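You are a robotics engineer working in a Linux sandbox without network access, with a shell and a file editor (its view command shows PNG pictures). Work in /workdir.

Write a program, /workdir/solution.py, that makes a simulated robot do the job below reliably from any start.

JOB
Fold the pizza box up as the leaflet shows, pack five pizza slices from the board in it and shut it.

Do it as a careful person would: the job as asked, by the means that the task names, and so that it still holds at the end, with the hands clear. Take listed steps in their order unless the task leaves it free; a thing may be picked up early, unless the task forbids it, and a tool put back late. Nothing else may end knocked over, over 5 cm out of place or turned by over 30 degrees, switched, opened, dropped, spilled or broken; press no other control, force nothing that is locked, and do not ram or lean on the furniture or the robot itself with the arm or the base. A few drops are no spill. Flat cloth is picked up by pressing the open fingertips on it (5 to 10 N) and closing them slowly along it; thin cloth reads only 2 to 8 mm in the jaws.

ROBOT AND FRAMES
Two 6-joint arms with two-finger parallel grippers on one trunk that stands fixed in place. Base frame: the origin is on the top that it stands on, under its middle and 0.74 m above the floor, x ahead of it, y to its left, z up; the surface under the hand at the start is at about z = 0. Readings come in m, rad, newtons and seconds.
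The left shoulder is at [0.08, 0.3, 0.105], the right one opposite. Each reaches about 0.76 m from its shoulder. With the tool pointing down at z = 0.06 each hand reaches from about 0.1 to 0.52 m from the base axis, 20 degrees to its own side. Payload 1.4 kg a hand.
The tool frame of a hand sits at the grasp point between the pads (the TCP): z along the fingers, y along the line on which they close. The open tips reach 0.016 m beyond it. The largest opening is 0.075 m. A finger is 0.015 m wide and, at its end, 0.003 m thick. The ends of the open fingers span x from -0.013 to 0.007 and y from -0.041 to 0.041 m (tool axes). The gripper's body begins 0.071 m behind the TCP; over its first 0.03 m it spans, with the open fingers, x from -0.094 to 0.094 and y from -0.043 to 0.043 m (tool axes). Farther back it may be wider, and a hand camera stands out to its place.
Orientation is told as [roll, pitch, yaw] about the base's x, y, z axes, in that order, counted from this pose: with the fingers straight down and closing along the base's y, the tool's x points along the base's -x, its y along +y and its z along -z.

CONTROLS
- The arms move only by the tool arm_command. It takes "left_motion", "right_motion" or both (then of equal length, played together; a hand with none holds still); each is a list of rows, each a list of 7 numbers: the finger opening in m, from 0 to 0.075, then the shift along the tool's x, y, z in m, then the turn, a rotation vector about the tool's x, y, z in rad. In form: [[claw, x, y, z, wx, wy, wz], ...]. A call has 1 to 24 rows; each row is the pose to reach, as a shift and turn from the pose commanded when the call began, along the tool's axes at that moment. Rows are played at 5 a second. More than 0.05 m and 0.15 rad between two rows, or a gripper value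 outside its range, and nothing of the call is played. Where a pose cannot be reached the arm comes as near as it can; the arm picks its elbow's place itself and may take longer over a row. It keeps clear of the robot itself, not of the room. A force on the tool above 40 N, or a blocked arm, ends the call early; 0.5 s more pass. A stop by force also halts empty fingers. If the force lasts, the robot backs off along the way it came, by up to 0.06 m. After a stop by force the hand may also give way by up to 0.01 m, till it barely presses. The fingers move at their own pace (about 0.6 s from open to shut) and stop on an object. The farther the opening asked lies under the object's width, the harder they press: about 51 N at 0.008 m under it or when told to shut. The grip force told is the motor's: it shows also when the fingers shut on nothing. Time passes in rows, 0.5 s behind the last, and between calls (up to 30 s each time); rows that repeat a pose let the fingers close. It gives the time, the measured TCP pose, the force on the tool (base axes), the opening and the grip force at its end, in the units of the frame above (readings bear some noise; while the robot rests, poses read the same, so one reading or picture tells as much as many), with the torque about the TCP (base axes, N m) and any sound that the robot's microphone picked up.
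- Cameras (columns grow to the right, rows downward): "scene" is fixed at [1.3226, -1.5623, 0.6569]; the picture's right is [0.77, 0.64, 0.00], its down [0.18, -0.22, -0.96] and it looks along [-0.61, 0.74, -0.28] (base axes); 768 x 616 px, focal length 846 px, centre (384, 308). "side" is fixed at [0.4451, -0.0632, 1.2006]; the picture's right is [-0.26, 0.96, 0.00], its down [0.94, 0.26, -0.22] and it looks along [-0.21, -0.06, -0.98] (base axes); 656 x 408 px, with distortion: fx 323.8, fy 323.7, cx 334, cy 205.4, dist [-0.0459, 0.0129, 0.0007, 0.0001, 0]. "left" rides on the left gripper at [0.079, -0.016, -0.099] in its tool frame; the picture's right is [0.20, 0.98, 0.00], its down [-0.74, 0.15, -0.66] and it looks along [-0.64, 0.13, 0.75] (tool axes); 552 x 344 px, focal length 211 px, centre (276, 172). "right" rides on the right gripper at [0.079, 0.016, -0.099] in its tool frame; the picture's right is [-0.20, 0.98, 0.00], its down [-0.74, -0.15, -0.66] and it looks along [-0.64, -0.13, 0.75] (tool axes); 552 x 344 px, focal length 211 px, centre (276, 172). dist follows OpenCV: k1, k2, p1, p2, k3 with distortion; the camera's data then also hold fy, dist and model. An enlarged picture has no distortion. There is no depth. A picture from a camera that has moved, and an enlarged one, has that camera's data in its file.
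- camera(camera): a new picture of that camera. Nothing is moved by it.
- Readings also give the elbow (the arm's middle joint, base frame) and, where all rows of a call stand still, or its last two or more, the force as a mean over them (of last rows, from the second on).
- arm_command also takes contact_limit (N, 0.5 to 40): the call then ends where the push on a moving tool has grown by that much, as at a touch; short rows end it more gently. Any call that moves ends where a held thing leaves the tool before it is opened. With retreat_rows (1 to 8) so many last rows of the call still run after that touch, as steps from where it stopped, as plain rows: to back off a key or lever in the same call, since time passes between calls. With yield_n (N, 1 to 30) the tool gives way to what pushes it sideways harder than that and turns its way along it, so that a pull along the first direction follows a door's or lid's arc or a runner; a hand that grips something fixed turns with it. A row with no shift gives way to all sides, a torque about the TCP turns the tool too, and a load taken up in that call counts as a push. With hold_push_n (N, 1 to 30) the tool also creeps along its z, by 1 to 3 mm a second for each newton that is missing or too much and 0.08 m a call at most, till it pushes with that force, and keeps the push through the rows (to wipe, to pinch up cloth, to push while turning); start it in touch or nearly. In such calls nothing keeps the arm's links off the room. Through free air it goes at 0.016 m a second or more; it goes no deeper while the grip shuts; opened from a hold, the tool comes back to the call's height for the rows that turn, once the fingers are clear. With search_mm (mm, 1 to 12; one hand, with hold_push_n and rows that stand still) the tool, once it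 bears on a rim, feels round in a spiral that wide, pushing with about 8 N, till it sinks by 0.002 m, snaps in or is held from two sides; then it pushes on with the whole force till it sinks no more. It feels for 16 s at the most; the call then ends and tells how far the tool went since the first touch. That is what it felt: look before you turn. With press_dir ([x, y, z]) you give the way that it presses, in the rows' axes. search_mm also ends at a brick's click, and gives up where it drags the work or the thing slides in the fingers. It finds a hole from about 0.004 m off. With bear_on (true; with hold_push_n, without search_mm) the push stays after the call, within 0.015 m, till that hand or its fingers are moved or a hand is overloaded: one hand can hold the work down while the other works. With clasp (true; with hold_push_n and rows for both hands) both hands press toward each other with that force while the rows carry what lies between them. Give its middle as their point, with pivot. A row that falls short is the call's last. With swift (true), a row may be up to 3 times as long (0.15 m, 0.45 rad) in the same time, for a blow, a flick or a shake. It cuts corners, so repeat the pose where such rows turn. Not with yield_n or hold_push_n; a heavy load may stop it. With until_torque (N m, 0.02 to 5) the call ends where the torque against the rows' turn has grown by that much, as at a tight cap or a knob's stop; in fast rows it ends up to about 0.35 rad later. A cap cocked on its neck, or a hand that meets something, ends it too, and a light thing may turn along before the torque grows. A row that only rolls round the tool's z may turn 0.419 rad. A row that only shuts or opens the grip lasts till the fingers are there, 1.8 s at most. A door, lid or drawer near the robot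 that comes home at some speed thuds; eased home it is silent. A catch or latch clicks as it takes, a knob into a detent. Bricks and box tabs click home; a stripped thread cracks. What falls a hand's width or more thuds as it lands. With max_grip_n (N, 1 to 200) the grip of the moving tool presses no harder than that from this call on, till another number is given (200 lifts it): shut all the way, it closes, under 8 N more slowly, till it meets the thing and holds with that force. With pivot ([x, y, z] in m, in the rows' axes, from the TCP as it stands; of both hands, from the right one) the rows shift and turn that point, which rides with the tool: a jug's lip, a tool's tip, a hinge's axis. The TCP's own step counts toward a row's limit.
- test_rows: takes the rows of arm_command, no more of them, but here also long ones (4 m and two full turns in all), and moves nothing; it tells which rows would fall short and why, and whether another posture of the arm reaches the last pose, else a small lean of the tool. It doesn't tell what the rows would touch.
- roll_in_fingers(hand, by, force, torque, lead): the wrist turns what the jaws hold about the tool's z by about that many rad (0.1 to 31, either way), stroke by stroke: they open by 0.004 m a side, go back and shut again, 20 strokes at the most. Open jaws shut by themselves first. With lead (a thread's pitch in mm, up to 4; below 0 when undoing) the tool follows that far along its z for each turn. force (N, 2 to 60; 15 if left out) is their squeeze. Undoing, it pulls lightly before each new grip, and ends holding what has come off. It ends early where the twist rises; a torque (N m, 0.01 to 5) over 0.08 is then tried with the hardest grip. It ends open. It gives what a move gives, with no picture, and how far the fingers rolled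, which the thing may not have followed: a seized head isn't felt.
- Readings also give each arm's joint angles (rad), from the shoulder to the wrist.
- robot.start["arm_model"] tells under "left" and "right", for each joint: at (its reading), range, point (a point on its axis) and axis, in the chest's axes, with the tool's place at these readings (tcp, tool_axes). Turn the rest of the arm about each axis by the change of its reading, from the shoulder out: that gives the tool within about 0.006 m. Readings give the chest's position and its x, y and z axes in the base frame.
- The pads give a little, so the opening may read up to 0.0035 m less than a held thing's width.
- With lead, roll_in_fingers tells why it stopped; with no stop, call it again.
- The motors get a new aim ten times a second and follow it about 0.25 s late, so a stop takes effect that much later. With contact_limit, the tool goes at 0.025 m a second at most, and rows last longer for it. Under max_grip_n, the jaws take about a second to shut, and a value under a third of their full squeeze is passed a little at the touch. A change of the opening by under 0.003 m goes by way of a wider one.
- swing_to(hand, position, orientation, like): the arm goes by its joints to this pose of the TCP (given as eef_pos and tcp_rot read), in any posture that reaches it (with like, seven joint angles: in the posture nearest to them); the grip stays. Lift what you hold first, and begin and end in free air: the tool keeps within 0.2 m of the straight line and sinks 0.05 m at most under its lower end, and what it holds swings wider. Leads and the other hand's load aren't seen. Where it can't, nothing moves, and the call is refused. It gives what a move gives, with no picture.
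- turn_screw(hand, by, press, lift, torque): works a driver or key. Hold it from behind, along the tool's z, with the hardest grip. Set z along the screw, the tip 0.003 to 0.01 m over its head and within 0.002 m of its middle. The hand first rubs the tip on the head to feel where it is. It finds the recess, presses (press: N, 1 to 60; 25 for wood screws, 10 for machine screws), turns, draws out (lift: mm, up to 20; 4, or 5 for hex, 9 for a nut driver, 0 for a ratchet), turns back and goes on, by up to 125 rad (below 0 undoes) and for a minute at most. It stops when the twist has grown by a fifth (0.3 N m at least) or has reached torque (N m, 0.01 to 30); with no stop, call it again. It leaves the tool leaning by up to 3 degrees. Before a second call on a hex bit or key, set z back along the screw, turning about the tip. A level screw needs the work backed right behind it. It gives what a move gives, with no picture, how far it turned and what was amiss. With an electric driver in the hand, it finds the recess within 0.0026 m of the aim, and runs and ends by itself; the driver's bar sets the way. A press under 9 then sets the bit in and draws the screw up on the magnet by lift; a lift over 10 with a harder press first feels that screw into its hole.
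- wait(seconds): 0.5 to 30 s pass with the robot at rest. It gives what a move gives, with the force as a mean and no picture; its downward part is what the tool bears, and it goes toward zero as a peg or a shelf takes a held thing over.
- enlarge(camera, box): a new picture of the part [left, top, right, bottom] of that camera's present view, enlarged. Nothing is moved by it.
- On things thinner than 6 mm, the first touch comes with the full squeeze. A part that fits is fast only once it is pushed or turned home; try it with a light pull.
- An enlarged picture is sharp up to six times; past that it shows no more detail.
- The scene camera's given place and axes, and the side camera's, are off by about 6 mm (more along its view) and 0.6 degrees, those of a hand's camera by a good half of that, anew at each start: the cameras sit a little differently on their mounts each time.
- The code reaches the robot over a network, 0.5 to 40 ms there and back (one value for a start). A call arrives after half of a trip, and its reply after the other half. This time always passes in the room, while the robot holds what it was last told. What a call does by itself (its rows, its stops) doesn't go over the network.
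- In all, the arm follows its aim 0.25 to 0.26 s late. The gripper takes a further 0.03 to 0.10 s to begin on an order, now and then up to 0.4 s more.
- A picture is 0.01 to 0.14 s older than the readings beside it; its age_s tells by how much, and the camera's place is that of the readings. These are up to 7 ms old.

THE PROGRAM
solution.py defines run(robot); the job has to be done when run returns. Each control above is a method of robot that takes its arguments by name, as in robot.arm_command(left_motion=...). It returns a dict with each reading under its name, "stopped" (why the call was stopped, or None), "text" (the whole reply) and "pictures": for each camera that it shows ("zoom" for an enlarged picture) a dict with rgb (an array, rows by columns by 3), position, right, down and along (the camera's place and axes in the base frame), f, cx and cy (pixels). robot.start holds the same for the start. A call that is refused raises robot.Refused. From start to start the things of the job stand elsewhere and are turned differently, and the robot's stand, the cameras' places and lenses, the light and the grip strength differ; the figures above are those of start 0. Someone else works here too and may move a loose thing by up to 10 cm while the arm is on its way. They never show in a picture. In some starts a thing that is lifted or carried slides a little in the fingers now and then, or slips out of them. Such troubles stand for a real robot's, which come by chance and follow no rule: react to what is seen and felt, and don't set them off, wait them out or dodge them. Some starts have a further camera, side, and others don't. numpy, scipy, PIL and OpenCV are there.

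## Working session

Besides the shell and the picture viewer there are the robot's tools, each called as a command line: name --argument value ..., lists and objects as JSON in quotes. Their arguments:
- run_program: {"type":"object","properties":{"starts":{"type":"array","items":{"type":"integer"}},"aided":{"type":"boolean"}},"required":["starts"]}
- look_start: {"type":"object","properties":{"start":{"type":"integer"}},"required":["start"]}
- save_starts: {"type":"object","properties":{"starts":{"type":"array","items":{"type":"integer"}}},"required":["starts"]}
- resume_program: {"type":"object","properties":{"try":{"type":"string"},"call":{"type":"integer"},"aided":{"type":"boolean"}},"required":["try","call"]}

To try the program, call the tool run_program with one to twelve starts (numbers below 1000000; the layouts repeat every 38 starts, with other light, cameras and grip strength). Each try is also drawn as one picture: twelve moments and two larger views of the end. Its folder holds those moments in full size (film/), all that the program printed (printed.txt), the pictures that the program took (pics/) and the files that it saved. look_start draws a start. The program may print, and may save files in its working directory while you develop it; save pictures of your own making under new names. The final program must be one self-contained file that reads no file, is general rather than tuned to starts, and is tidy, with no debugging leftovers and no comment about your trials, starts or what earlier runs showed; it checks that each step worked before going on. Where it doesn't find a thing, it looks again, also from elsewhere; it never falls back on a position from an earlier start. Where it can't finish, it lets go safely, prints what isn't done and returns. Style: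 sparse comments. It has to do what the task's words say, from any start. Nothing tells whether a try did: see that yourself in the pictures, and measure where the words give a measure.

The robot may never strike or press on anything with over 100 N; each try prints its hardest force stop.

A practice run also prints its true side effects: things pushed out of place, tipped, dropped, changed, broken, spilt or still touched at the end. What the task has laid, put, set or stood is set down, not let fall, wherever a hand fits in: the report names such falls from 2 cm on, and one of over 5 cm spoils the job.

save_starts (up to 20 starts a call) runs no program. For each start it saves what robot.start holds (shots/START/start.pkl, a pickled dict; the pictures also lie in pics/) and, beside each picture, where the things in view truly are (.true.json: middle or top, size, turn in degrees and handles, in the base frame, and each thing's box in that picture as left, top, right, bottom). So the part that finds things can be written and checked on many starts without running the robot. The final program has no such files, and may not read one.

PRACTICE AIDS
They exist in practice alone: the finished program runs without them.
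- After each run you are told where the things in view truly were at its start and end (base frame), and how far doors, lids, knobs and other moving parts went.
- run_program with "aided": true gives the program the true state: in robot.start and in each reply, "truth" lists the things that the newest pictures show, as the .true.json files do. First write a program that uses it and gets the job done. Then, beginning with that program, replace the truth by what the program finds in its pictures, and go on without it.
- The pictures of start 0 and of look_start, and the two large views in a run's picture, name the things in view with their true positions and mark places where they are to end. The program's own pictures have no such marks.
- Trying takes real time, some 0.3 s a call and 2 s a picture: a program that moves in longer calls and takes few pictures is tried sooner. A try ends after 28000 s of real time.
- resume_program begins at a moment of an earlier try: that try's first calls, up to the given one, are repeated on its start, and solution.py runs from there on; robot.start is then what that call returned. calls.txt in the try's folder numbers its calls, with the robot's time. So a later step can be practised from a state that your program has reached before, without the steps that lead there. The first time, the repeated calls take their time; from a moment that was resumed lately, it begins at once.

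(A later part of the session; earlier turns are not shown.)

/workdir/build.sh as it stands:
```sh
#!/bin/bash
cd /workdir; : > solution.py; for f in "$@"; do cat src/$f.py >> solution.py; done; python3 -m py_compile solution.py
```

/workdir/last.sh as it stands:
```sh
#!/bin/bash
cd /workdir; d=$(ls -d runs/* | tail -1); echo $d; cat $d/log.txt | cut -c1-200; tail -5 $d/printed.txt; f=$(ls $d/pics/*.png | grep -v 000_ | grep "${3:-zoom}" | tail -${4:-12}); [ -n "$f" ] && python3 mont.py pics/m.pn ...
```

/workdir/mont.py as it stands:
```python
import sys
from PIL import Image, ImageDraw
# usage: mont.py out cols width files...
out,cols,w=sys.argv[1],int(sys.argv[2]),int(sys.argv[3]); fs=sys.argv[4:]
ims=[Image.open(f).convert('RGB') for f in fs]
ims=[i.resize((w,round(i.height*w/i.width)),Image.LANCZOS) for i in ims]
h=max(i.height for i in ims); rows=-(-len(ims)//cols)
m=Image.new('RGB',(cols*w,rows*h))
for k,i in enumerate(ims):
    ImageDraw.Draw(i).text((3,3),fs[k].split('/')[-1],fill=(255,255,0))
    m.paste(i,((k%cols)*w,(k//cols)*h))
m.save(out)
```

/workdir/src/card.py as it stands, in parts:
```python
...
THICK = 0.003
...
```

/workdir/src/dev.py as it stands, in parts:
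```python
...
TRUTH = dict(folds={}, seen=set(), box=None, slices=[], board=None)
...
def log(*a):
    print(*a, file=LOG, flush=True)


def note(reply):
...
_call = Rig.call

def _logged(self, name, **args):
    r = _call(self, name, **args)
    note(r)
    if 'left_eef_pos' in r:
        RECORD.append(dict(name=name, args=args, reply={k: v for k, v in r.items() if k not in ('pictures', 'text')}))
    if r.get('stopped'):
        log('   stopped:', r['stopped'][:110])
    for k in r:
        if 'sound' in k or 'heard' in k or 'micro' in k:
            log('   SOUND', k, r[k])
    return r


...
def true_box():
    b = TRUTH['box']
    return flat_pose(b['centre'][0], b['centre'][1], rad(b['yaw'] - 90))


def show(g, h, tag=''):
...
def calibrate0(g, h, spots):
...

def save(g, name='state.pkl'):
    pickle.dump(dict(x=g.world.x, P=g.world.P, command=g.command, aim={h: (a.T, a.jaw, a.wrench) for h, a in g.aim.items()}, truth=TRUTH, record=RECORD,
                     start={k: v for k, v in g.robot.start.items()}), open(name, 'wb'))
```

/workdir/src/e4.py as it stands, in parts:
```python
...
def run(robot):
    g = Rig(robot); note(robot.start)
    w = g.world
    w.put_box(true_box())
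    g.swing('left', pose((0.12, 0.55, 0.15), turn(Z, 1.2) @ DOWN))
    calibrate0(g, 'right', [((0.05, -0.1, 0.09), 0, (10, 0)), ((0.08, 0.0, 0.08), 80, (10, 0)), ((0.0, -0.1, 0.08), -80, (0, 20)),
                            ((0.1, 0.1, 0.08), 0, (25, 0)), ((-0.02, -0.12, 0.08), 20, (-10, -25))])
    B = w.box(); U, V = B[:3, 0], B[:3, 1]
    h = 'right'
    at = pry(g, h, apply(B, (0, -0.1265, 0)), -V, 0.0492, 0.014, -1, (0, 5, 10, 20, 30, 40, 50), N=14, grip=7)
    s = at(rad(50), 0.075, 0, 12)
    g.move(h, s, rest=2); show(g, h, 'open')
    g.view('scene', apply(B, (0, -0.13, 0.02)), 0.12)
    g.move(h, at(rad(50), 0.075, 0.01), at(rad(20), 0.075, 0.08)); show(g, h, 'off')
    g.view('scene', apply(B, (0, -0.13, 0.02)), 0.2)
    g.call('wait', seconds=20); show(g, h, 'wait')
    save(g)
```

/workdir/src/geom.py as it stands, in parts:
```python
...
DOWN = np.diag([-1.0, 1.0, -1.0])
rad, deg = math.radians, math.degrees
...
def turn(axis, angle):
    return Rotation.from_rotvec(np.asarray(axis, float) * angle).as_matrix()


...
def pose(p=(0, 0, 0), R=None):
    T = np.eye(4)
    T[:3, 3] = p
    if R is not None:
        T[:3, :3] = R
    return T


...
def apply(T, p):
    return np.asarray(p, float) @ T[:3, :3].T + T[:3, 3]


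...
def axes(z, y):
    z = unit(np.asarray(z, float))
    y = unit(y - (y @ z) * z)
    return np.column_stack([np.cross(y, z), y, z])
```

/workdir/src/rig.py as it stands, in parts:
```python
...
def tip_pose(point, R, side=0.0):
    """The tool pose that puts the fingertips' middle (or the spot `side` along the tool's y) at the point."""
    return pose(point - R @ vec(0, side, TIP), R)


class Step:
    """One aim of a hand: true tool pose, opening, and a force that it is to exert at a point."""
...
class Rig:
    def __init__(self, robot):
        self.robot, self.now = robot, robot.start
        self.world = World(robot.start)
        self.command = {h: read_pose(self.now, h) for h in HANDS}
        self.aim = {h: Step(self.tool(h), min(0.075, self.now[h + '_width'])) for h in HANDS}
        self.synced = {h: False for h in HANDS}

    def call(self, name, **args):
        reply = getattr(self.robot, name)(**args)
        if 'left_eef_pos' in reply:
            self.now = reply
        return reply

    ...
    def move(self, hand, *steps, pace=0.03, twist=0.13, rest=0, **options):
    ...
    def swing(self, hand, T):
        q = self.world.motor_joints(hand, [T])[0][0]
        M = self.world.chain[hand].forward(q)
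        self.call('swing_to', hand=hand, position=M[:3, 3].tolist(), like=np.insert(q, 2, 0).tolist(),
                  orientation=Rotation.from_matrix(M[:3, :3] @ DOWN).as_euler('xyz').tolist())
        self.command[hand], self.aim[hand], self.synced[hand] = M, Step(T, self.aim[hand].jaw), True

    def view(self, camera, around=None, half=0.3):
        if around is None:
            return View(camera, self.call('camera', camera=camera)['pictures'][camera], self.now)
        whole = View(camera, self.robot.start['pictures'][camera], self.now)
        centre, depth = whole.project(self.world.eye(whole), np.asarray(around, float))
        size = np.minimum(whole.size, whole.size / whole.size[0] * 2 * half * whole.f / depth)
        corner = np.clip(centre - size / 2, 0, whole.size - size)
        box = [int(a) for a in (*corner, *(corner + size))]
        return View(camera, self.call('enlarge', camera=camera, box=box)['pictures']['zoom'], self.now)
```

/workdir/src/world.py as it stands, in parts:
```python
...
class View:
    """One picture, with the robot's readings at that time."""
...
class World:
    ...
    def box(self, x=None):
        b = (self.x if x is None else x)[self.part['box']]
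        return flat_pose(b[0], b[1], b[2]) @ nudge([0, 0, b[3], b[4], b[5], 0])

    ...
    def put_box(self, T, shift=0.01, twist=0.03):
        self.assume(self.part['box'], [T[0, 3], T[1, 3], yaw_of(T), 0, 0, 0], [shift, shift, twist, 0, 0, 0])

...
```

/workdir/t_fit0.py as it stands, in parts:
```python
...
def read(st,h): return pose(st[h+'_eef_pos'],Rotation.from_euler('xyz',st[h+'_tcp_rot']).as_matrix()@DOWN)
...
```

View /workdir/start0/pics/000_scene.png

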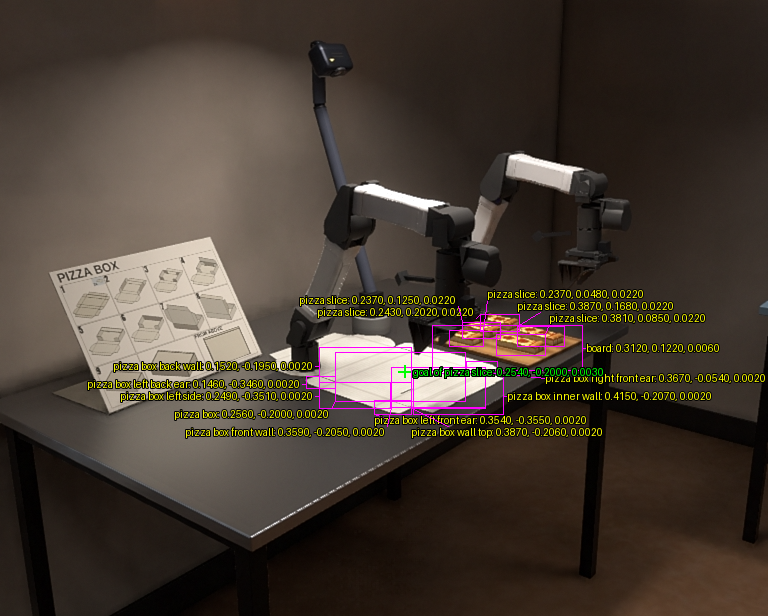

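View /workdir/start0/pics/000_side.png

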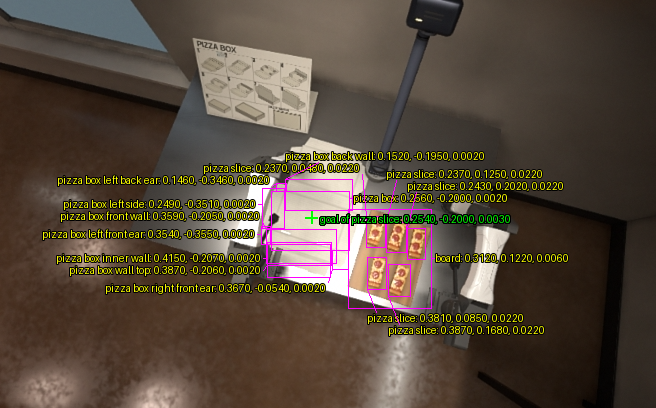

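View /workdir/pics/leaf.png

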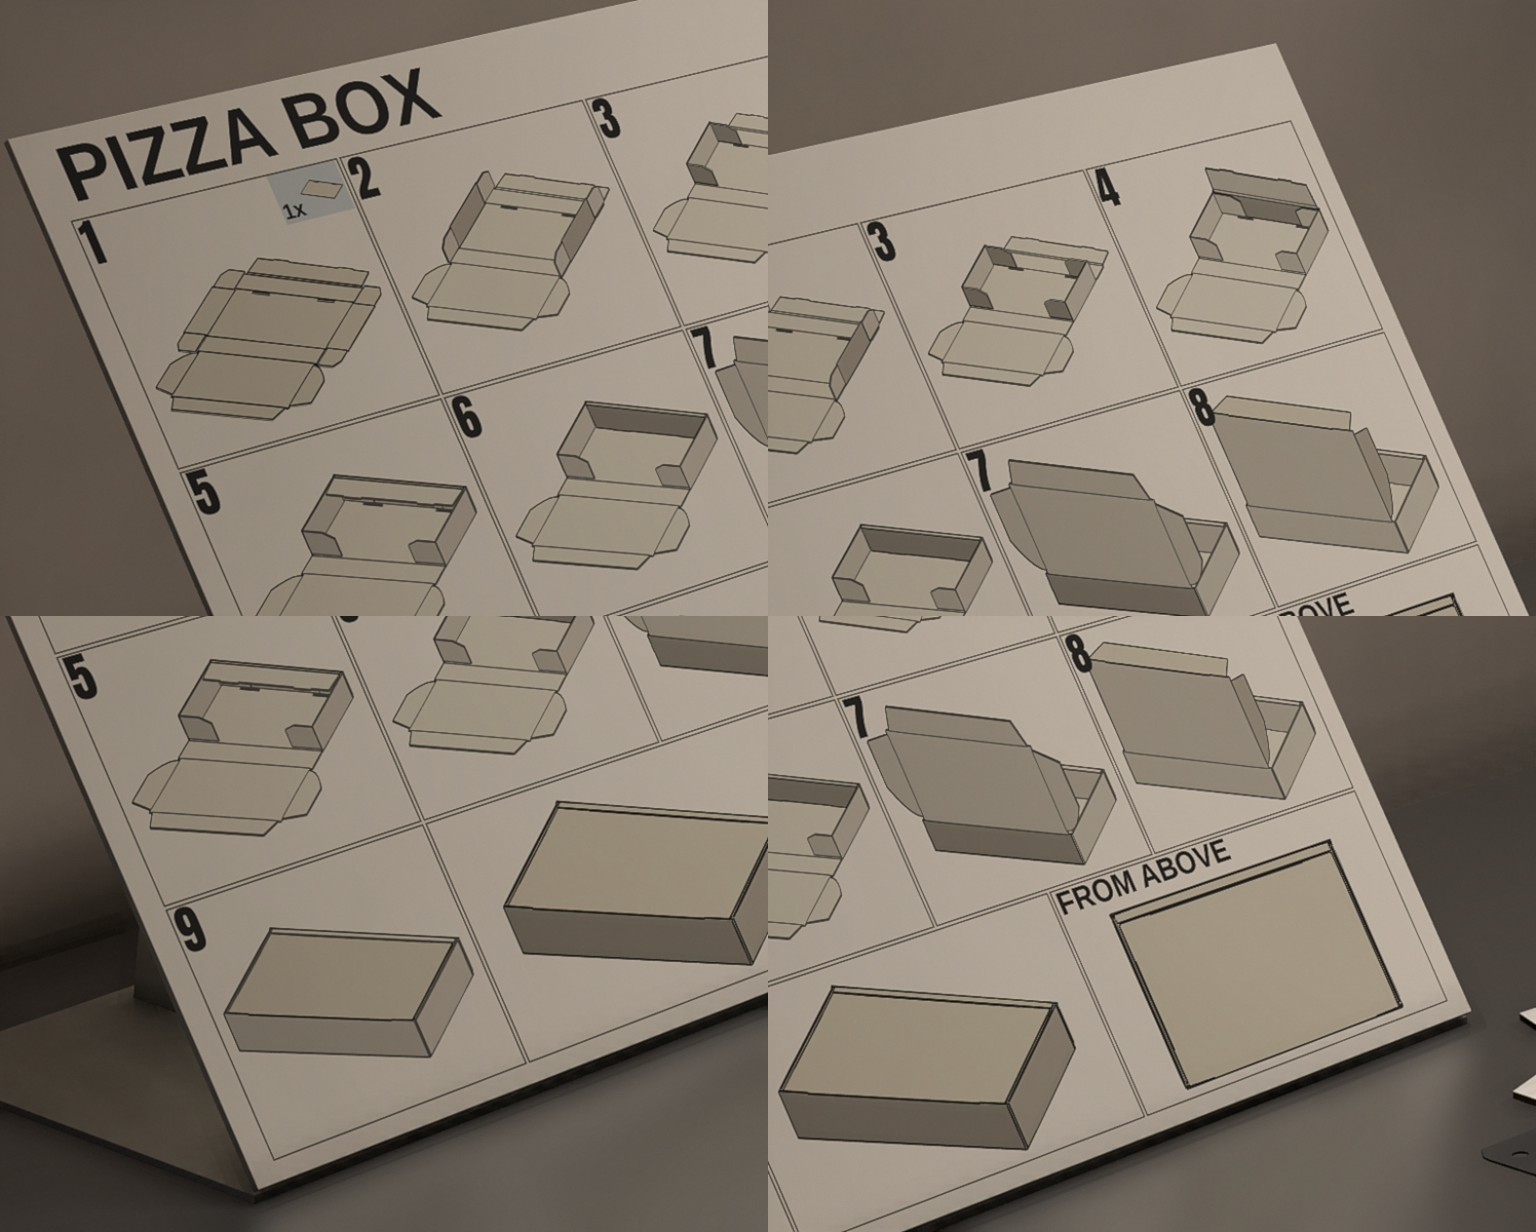

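View /workdir/pics/all_side0.png

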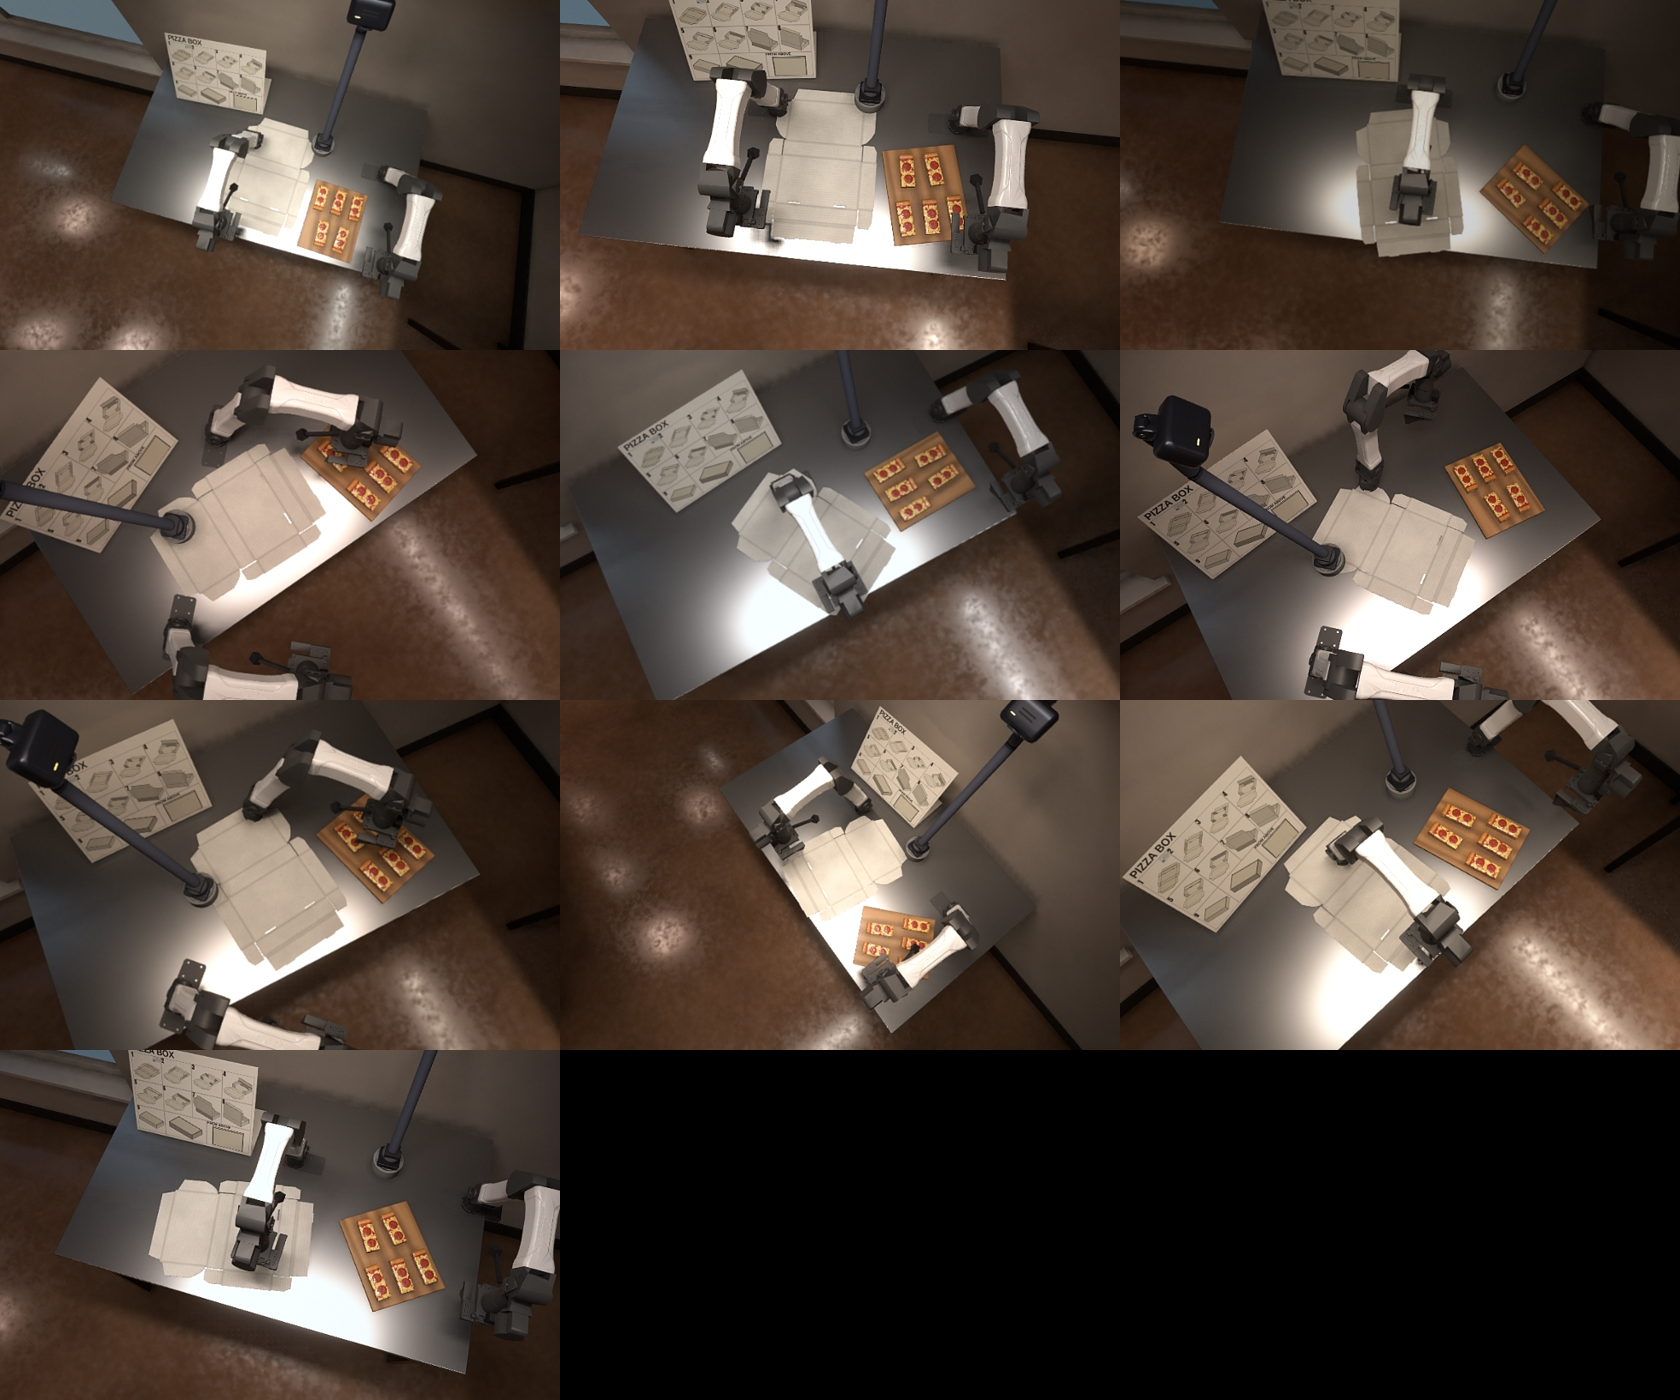

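View /workdir/pics/all_side1.png

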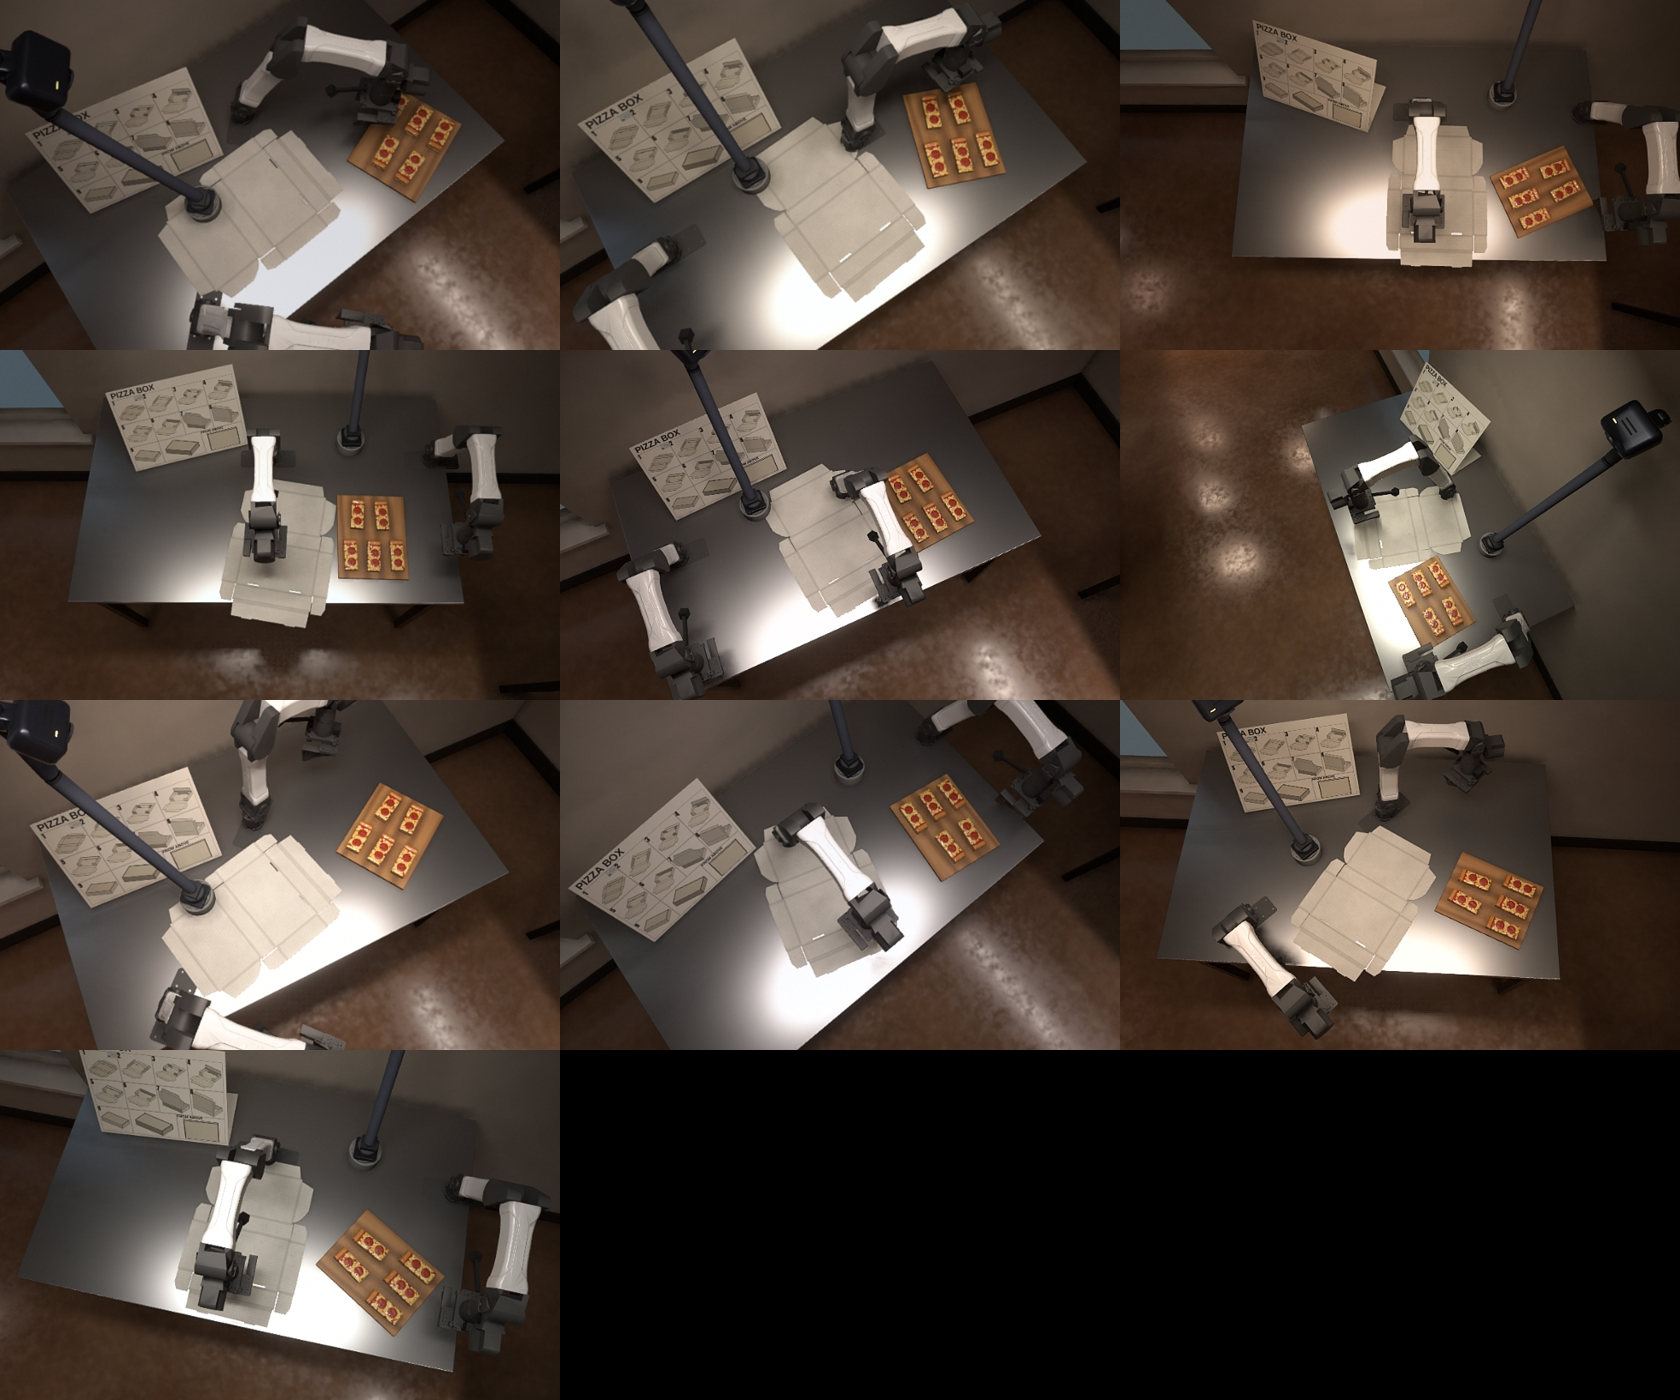

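```bash
cd /workdir; cat runs/008_start1/calls.txt | cut -c1-110 | head -30; sed -i 's/N=14, grip=7/N=26, grip=16/; s/(0, 5, 10, 20, 30, 40, 50)/(0, 3, 6, 10, 15, 20, 30, 40, 50)/' src/e4.py; ./build.sh geom kin card body world rig dbg dev e4
```

```text
1 1.6 s swing_to
2 2.7 s swing_to
3 3.6 s arm_command
4 3.7 s camera
5 5.3 s swing_to
6 6.2 s arm_command
7 6.2 s camera
8 8.0 s swing_to
9 8.9 s arm_command
10 9.0 s camera
11 10.4 s swing_to
12 11.4 s arm_command
13 11.4 s camera
14 12.6 s swing_to
15 13.5 s arm_command
16 13.5 s camera
17 14.8 s swing_to
18 16.1 s arm_command
19 16.1 s camera
20 17.5 s arm_command
21 18.4 s arm_command
22 20.0 s arm_command
23 21.1 s arm_command
24 21.1 s enlarge
25 22.1 s arm_command
26 23.9 s arm_command
27 24.8 s arm_command
28 26.4 s arm_command
29 27.8 s arm_command
30 29.1 s arm_command
```

run_program --starts '[1]' --aided true

```text
start 1: the program ran to its end; ended at 57 s after 39 calls; force stops 0; side effects: none; picture: runs/009_start1/film.png
truly, at the start (base frame, m): pizza box middle [0.298, -0.133, 0.002], turned 91.0 degrees; pizza slice middle [0.358, 0.288, 0.022], turned 102.0 degrees; pizza box inside top [0.297, -0.133, 0.003], turned 91.0 degrees; pizza slice middle [0.39, 0.138, 0.022], turned 103.0 degrees; pizza slice middle [0.227, 0.217, 0.022], turned 104.0 degrees; pizza slice middle [0.241, 0.136, 0.022], turned 97.0 degrees; pizza slice middle [0.377, 0.214, 0.022], turned 99.0 degrees; pizza box left front ear middle [0.405, -0.283, 0.002], turned to -0.0 degrees (shut 90.0, open 0.0); pizza box left side middle [0.3, -0.284, 0.002], turned to 0.0 degrees (shut 90.0, open 0.0); board middle [0.303, 0.199, 0.006], turned 101.0 degrees; pizza box front wall middle [0.402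, -0.132, 0.002], turned to -0.0 degrees (shut 90.0, open 0.0); pizza box wall top middle [0.43, -0.132, 0.002], turned to -0.0 degrees (shut 90.0, open 0.0); pizza box inner wall middle [0.457, -0.132, 0.002], turned to -0.0 degrees (shut 90.0, open 0.0); pizza box left back ear middle [0.197, -0.285, 0.002], turned to 0.0 degrees (shut 90.0, open 0.0); pizza box back wall middle [0.195, -0.134, 0.002], turned to -0.0 degrees (shut 90.0, open 0.0); pizza box right front ear middle [0.402, 0.019, 0.002], turned to -0.0 degrees (shut 90.0, open 0.0)
truly, at the end (base frame, m): pizza box middle [0.301, -0.118, 0.002], turned 92.0 degrees; pizza slice middle [0.358, 0.288, 0.022], turned 102.0 degrees; pizza box inside top [0.299, -0.118, 0.003], turned 92.0 degrees; pizza slice middle [0.39, 0.138, 0.022], turned 103.0 degrees; pizza slice middle [0.227, 0.217, 0.022], turned 104.0 degrees; pizza slice middle [0.241, 0.136, 0.022], turned 97.0 degrees; pizza slice middle [0.377, 0.214, 0.022], turned 99.0 degrees; pizza box left side middle [0.306, -0.269, 0.002], turned to 0.0 degrees (shut 90.0, open 0.0); pizza box left back ear middle [0.203, -0.272, 0.002], turned to 0.5 degrees (shut 90.0, open 0.0); pizza box left front ear middle [0.411, -0.265, 0.002], turned to 0.3 degrees (shut 90.0, open 0.0); pizza box back wall middle [0.197, -0.121, 0.002], turned to 0.0 degrees (shut 90.0, open 0.0); pizza box front wall middle [0.405, -0.114, 0.002], turned to 0.1 degrees (shut 90.0, open 0.0); pizza box left lid wing middle [0.101, -0.265, 0.002], turned to 0.2 degrees (shut 90.0, open 0.0); pizza box wall top middle [0.433, -0.113, 0.002], turned to -0.0 degrees (shut 90.0, open 0.0); pizza box inner wall middle [0.46, -0.112, 0.002], turned to -0.0 degrees (shut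 90.0, open 0.0); pizza box lid middle [0.099, -0.124, 0.002], turned to 0.0 degrees (shut 90.0, open 0.0)
truly, parts that move: pizza box left front ear turns from 90 (shut) to 0 (open) degrees: -0 at the start, -0 to 0.3 on the way, 0.3 at the end; pizza box left side turns from 90 (shut) to 0 (open) degrees: 0 at the start, 0 to 3.4 on the way, 0 at the end; pizza box front wall turns from 90 (shut) to 0 (open) degrees: -0 at the start, -0 to 0.2 on the way, 0.1 at the end; pizza box wall top turns from 90 (shut) to 0 (open) degrees: -0 at the start, -0 to -0 on the way, -0 at the end; pizza box inner wall turns from 90 (shut) to 0 (open) degrees: -0 at the start, -0 to -0 on the way, -0 at the end; pizza box left back ear turns from 90 (shut) to 0 (open) degrees: 0 at the start, 0 to 0.5 on the way, 0.5 at the end; pizza box back wall turns from 90 (shut) to 0 (open) degrees: -0 at the start, -0 to 0.1 on the way, 0 at the end; pizza box right front ear turns from 90 (shut) to 0 (open) degrees: -0 at the start, -0 to -0 on the way, -0 at the end
```

```bash
cd /workdir; ./last.sh 2 640
```

```text
runs/009_start1
cal right 0.81 [ 305.5 -132.8    0.8] [-0.  -0.7 -0.3]
cal right 0.72 [ 308.2 -129.3    0.7] [ 1.1 -0.1  0.7]
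cal right 0.81 [ 307.9 -129.6    0.9] [ 1.5 -0.1  0.9]
cal right 0.68 [ 307.6 -129.3    0.7] [ 1.1 -0.1  1.1]
cal right 0.65 [ 307.6 -128.9    0.9] [ 1.5 -0.4  0.7]
hover r tips=[   0.3 -114.8   10.5][   0.5 -182.9    7.8] rerr=[-0.5  0.1  0.2] F=[0.2, 0.2, 0.7] g=0 box=[0.298, -0.133, 0.002] 91 t0 
down r tips=[   0.1 -114.7    1.8][   0.3 -182.7   -0.7] rerr=[-0.7 -0.2  0.2] F=[2.2, 0.3, 9.2] g=0 box=[0.298, -0.133, 0.002] 91 t0 
down r tips=[   0.3 -115.1    2.1][   0.5 -183.    -0.5] rerr=[-0.7 -0.2  0.2] F=[1.0, 0.8, 6.4] g=0 box=[0.298, -0.133, 0.002] 91 t0 
dz 0.0013999999999999998
shut r tips=[   1.2 -125.1    2.1][   1.4 -171.2    0.6] rerr=[-0.9 -0.1  0.3] F=[1.7, -2.1, 6.8] g=8 box=[0.298, -0.129, 0.001] 91 t0 side-=1
press r tips=[  -0.9 -128.9   -1.5][  -0.7 -170.7   -2.5] rerr=[-1.5  0.   0.2] F=[1.9, -1.4, 29.4] g=10 box=[0.298, -0.128, 0.002] 91 t0 side-=1
roll0 r tips=[   1.2 -128.2   -0.7][   1.4 -170.     0.2] rerr=[-1.2  0.   0.3] F=[-1.4, -2.6, 28.1] g=10 box=[0.298, -0.128, 0.002] 91 t0 side-=3
roll3 r tips=[   1.7 -130.8   -0. ][   1.6 -144.2    0.3] rerr=[ 1.4 -0.2 -0.8] F=[-1.7, 2.7, 28.6] g=2 box=[0.298, -0.129, 0.002] 91 t0 
roll6 r tips=[   2.5 -133.1    1.2] rerr=[ 3.  -0.4 -1.2] F=[-3.0, 3.6, 21.7] g=6 box=[0.299, -0.131, 0.002] 91 t0 
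roll10 r tips=[   3.  -132.1    1. ] rerr=[ 3.2 -0.4 -1.2] F=[-3.1, 2.9, 20.7] g=2 box=[0.299, -0.131, 0.002] 91 t0 
roll15 r tips=[   3.4 -130.9    1.3] rerr=[ 3.1 -0.6 -1.2] F=[-3.0, 1.8, 17.3] g=0 box=[0.299, -0.131, 0.002] 91 t0 
roll20 r tips=[   3.6 -129.3    1. ] rerr=[ 3.5 -0.8 -1.1] F=[-4.6, -0.5, 14.3] g=0 box=[0.299, -0.131, 0.002] 91 t0 
roll30 r tips=[   4.9 -124.4    0.9] rerr=[ 4.3 -1.2 -1.6] F=[-5.0, -3.8, 9.8] g=0 box=[0.3, -0.129, 0.002] 91 t0 
roll40 r tips=[   7.4 -118.2    0.4] rerr=[ 5.5 -2.1 -2. ] F=[-3.6, -6.0, 11.3] g=0 box=[0.301, -0.124, 0.002] 92 t0 
roll50 r tips=[   7.4 -115.1   -0.8] rerr=[ 5.8 -2.9 -2.2] F=[-2.2, -6.9, 13.9] g=0 box=[0.302, -0.122, 0.002] 92 t0 
open r tips=[   7.6 -116.3    1.3][   6.7 -162.6   58.7] rerr=[-1.1 -1.6  0.9] F=[-0.9, -4.2, 9.9] g=0 box=[0.302, -0.122, 0.002] 92 t0 
off r tips=[   0.1 -116.    82.9][  -1.1 -185.3  110.2] rerr=[-1.5 -0.5 -0.8] F=[-0.4, -0.4, -1.3] g=0 box=[0.301, -0.118, 0.002] 92 t0 
wait r tips=[  -0.7 -113.    83.7][  -1.  -182.8  109.7] rerr=[-0.4 -0.1 -0.1] F=[0.4, 0.6, 0.3] g=0 box=[0.301, -0.118, 0.002] 92 t0 
```

```bash
cd /workdir; python3 - <<'E'
s=open('src/dev.py').read()
s=s.replace('''def _logged(self, name, **args):
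    r = _call(self, name, **args)
''','''COUNT = [0]


def _logged(self, name, **args):
    r = _call(self, name, **args)
    COUNT[0] += 1
''')
s=s.replace('''def save(g, name='state.pkl'):''','''def checkpoint(g, tag, extra=None):
    robot, g.robot = g.robot, None
    g.now = dict(g.now)
    pickle.dump(_plain((g, dict(robot.start), TRUTH, COUNT[0], extra)), open(f'ck_{tag}.pkl', 'wb'))
    g.robot = robot
    log(f'== checkpoint {tag} at call {COUNT[0]}')


def _plain(o):
    if isinstance(o, dict):
        return {k: _plain(v) for k, v in o.items()}
    if isinstance(o, (list, tuple)):
        return (list if isinstance(o, list) else tuple)(_plain(v) for v in o)
    if type(o).__name__ in globals() and hasattr(o, '__dict__') and isinstance(globals()[type(o).__name__], type):
        return {'__class__': type(o).__name__, **_plain(o.__dict__)}
    return o


def _built(o):
    if isinstance(o, dict):
        d = {k: _built(v) for k, v in o.items() if k != '__class__'}
        if '__class__' in o:
            x = object.__new__(globals()[o['__class__']])
            x.__dict__.update(d)
            return x
        return d
    if isinstance(o, (list, tuple)):
        return type(o)(_built(v) for v in o)
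    return o


def restore(robot, path):
    g, start, truth, COUNT[0], extra = _built(pickle.load(open('/workdir/runs/' + path, 'rb')))
    TRUTH.update(truth)
    g.robot = robot
    return g if extra is None else (g, extra)


def save(g, name='state.pkl'):''')
open('src/dev.py','w').write(s)
s=open('src/rig.py').read()
s=s.replace("self.robot, self.now = robot, robot.start\n","self.robot, self.now = robot, robot.start\n        self.lenses = {name: View(name, picture, None) for name, picture in robot.start['pictures'].items()}\n")
s=s.replace("whole = View(camera, self.robot.start['pictures'][camera], self.now)","whole = self.lenses[camera]")
open('src/rig.py','w').write(s)
E
cat > src/e5.py <<'E'


def run(robot):
    g = Rig(robot); note(robot.start)
    w = g.world
    w.put_box(true_box())
    g.swing('left', pose((0.12, 0.55, 0.15), turn(Z, 1.2) @ DOWN))
    calibrate0(g, 'right', [((0.05, -0.1, 0.09), 0, (10, 0)), ((0.08, 0.0, 0.08), 80, (10, 0)), ((0.0, -0.1, 0.08), -80, (0, 20)),
                            ((0.1, 0.1, 0.08), 0, (25, 0)), ((-0.02, -0.12, 0.08), 20, (-10, -25))])
    g.swing('right', pose((0.12, -0.55, 0.15), turn(Z, -1.2) @ DOWN))
    calibrate0(g, 'left', [((0.0, 0.1, 0.09), 0, (10, 0)), ((0.05, 0.08, 0.08), 80, (25, 0)), ((-0.05, 0.1, 0.08), -80, (10, 20)),
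                            ((0.05, 0.0, 0.08), 0, (35, 0)), ((-0.02, 0.12, 0.08), 20, (10, -25))])
    g.swing('left', pose((0.3, 0.3, 0.2), DOWN))
    checkpoint(g, 'cal')
    B = w.box(); U, V = B[:3, 0], B[:3, 1]
    h = 'right'
    H, out, L, a, flip, N, grip = apply(B, (0, -0.1265, 0)), -V, 0.0492, 0.016, -1, 26, 20
    along = np.cross(Z, out)
    R0 = axes(-Z, flip * out)
    A = H - a * out + THICK * Z
    span = L + a
    dz = 0.0013
    def at(phi, w, lift=0.0, force=0, jaw=None):
        R = turn(along, -phi) @ R0
        return Step(tip_pose(A + (lift + dz) * Z, R, -flip * w / 2), w if jaw is None else jaw, -force * Z, A)
    w0 = min(0.075, span + 0.005)
    phi0 = -math.asin(THICK / w0) + 0.008
    g.swing(h, at(phi0, w0, 0.06).T)
    g.move(h, at(phi0, w0, 0.008), rest=2); show(g, h, 'hover')
    g.move(h, at(phi0, w0, 0, 5), pace=0.004, rest=1); show(g, h, 'down')
    g.move(h, at(phi0, w0, 0, N), pace=0.004, rest=1); show(g, h, 'press')
    g.move(h, at(phi0, span, 0, N, 0), pace=0.002, rest=3, max_grip_n=grip); show(g, h, 'shut')
    g.view('scene', A + 0.03 * out, 0.06)
    width = lambda phi: a * math.cos(phi) + math.sqrt(L * L - (a * math.sin(phi)) ** 2)
    g.move(h, *[at(rad(p), width(rad(p)), 0, N, 0) for p in (3, 10, 17, 24)]); show(g, h, 'roll')
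    g.view('scene', A + 0.03 * out, 0.08)
    g.call('wait', seconds=3); show(g, h, 'wait')
    g.move(h, *[at(rad(p), width(rad(p)), 0, N, 0) for p in (31, 38, 45)]); show(g, h, 'roll')
    g.view('scene', A + 0.03 * out, 0.08)
    g.move(h, at(rad(45), 0.075, 0, 12), rest=2); show(g, h, 'open')
    g.move(h, at(rad(45), 0.075, 0.01), at(rad(20), 0.075, 0.08)); show(g, h, 'off')
    g.view('scene', apply(B, (0, -0.13, 0.02)), 0.12)
E
./build.sh geom kin card body world rig dbg dev e5
```

```text
(no output)
```

run_program --starts '[1]' --aided true

```text
start 1: the program crashed; ended at 29 s after 33 calls; force stops 0; side effects: none; picture: runs/010_start1/film.png
truly, at the start (base frame, m): pizza box middle [0.298, -0.133, 0.002], turned 91.0 degrees; pizza slice middle [0.358, 0.288, 0.022], turned 102.0 degrees; pizza box inside top [0.297, -0.133, 0.003], turned 91.0 degrees; pizza slice middle [0.39, 0.138, 0.022], turned 103.0 degrees; pizza slice middle [0.227, 0.217, 0.022], turned 104.0 degrees; pizza slice middle [0.241, 0.136, 0.022], turned 97.0 degrees; pizza slice middle [0.377, 0.214, 0.022], turned 99.0 degrees; pizza box left front ear middle [0.405, -0.283, 0.002], turned to -0.0 degrees (shut 90.0, open 0.0); pizza box left side middle [0.3, -0.284, 0.002], turned to 0.0 degrees (shut 90.0, open 0.0); board middle [0.303, 0.199, 0.006], turned 101.0 degrees; pizza box front wall middle [0.402, -0.132, 0.002], turned to -0.0 degrees (shut 90.0, open 0.0); pizza box wall top middle [0.43, -0.132, 0.002], turned to -0.0 degrees (shut 90.0, open 0.0); pizza box inner wall middle [0.457, -0.132, 0.002], turned to -0.0 degrees (shut 90.0, open 0.0); pizza box left back ear middle [0.197, -0.285, 0.002], turned to 0.0 degrees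 (shut 90.0, open 0.0); pizza box back wall middle [0.195, -0.134, 0.002], turned to -0.0 degrees (shut 90.0, open 0.0); pizza box right front ear middle [0.402, 0.019, 0.002], turned to -0.0 degrees (shut 90.0, open 0.0)
truly, at the end (base frame, m): pizza box middle [0.298, -0.133, 0.002], turned 91.0 degrees; pizza slice middle [0.358, 0.288, 0.022], turned 102.0 degrees; pizza box inside top [0.297, -0.133, 0.003], turned 91.0 degrees; pizza slice middle [0.39, 0.138, 0.022], turned 103.0 degrees; pizza slice middle [0.227, 0.217, 0.022], turned 104.0 degrees; pizza slice middle [0.241, 0.136, 0.022], turned 97.0 degrees; pizza slice middle [0.377, 0.214, 0.022], turned 99.0 degrees; pizza box right side middle [0.297, 0.018, 0.002], turned to 0.0 degrees (shut 90.0, open 0.0); pizza box right back ear middle [0.193, 0.017, 0.002], turned to 0.0 degrees (shut 90.0, open 0.0); pizza box right front ear middle [0.402, 0.019, 0.002], turned to -0.0 degrees (shut 90.0, open 0.0); pizza box back wall middle [0.195, -0.134, 0.002], turned to -0.0 degrees (shut 90.0, open 0.0); pizza box front wall middle [0.402, -0.132, 0.002], turned to -0.0 degrees (shut 90.0, open 0.0); pizza box wall top middle [0.43, -0.132, 0.002], turned to -0.0 degrees (shut 90.0, open 0.0); pizza box right lid wing middle [0.091, 0.005, 0.002], turned to 0.0 degrees (shut 90.0, open 0.0); board middle [0.303, 0.199, 0.006], turned 101.0 degrees; pizza box inner wall middle [0.457, -0.132, 0.002], turned to -0.0 degrees (shut 90.0, open 0.0)
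truly, parts that move: pizza box left front ear turns from 90 (shut) to 0 (open) degrees: -0 at the start, -0 to -0 on the way, -0 at the end; pizza box left side turns from 90 (shut) to 0 (open) degrees: 0 at the start, 0 to 0 on the way, 0 at the end; pizza box front wall turns from 90 (shut) to 0 (open) degrees: -0 at the start, -0 to -0 on the way, -0 at the end; pizza box wall top turns from 90 (shut) to 0 (open) degrees: -0 at the start, -0 to -0 on the way, -0 at the end; pizza box inner wall turns from 90 (shut) to 0 (open) degrees: -0 at the start, -0 to -0 on the way, -0 at the end; pizza box left back ear turns from 90 (shut) to 0 (open) degrees: 0 at the start, 0 to 0 on the way, 0 at the end; pizza box back wall turns from 90 (shut) to 0 (open) degrees: -0 at the start, -0 to -0 on the way, -0 at the end; pizza box right front ear turns from 90 (shut) to 0 (open) degrees: -0 at the start, -0 to -0 on the way, -0 at the end
Traceback (most recent call last):
  File "solution.py", line 826, in run
    g.swing('left', pose((0.3, 0.3, 0.2), DOWN))
    ~~~~~~~^^^^^^^^^^^^^^^^^^^^^^^^^^^^^^^^^^^^^
  File "solution.py", line 667, in swing
    self.call('swing_to', hand=hand, position=M[:3, 3].tolist(), like=np.insert(q, 2, 0).tolist(),
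    ~~~~~~~~~^^^^^^^^^^^^^^^^^^^^^^^^^^^^^^^^^^^^^^^^^^^^^^^^^^^^^^^^^^^^^^^^^^^^^^^^^^^^^^^^^^^^^
  File "solution.py", line 730, in _logged
    r = _call(self, name, **args)
  File "solution.py", line 603, in call
    reply = getattr(self.robot, name)(**args)
Refused: it found no way there; nothing moved
```

```bash
cd /workdir; ./last.sh 2 640
```

```text
runs/010_start1
cal right 0.81 [ 305.6 -132.9    0.8] [-0.  -0.8 -0.3]
cal right 0.74 [ 307.8 -129.6    0.8] [ 1.2 -0.5  0.4]
cal right 0.83 [ 307.9 -130.     0.9] [ 1.6 -0.2  0.3]
cal right 0.67 [ 307.3 -129.8    0.8] [ 1.3 -0.1  0.5]
cal right 0.64 [ 307.1 -129.3    0.9] [ 1.5 -0.4  0.5]
cal left 0.87 [ 303.8 -128.3    1.1] [0.6 0.7 0.5]
cal left 0.8 [ 302.5 -129.7    1.3] [-3.   1.7  2. ]
cal left 0.79 [ 301.2 -128.8    1.3] [-3.6  1.1  2.7]
cal left 0.89 [ 301.1 -128.8    1.3] [-3.8  1.1  2.4]
cal left 0.84 [ 300.5 -128.8    1.4] [-3.2  2.1  0.6]
           ~~~~~~~~~~~~^^
Refused: it found no way there; nothing moved
```

View /workdir/pics/m.png

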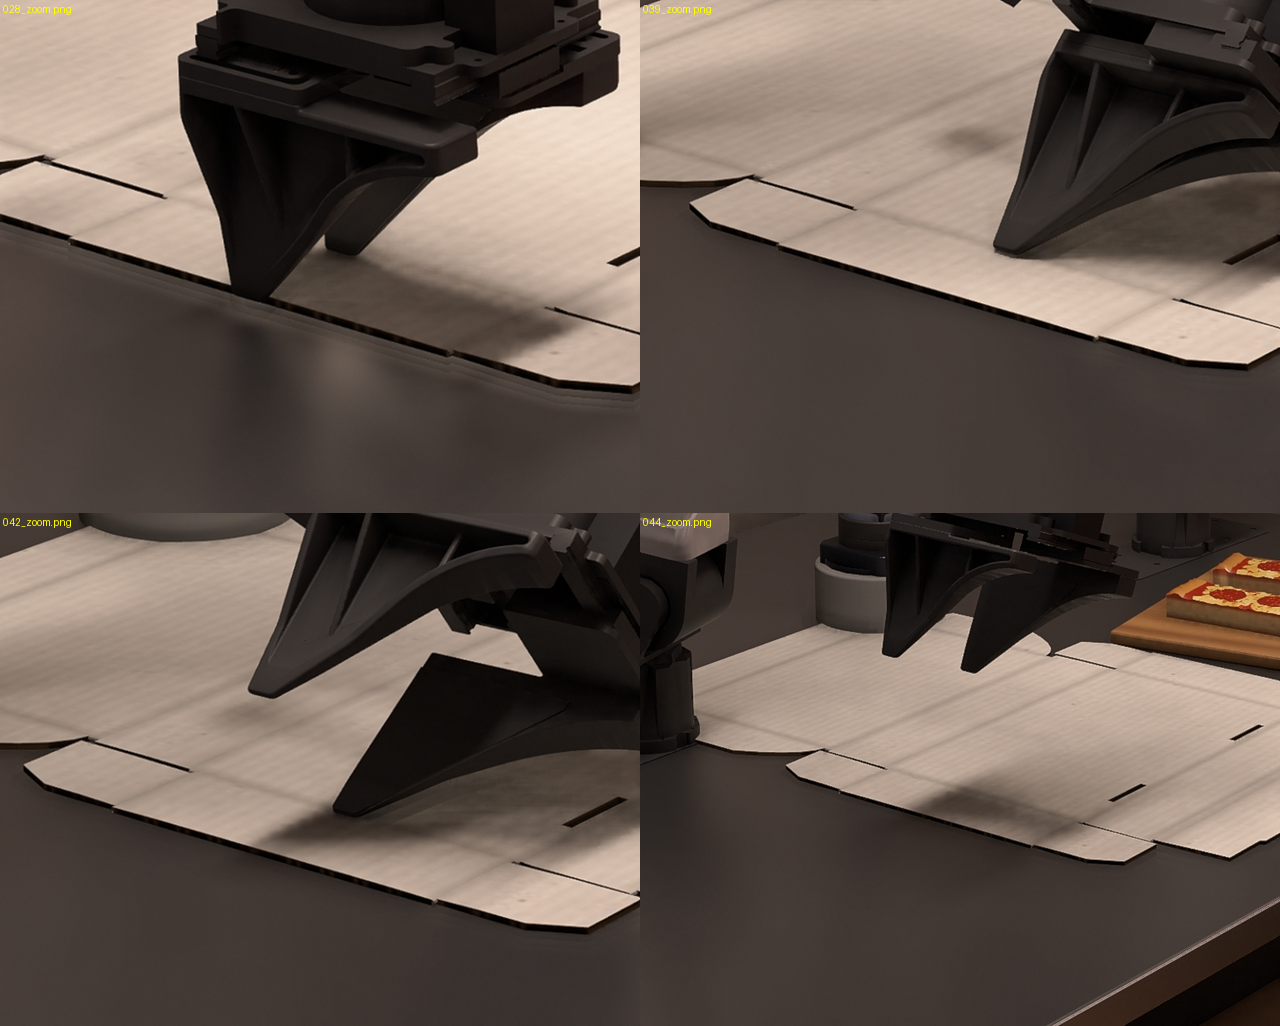

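```bash
cd /workdir; sed -i 's/pose((0.3, 0.3, 0.2), DOWN)/pose((0.38, 0.3, 0.13), DOWN)/' src/e5.py; ./build.sh geom kin card body world rig dbg dev e5
```

```text
(no output)
```

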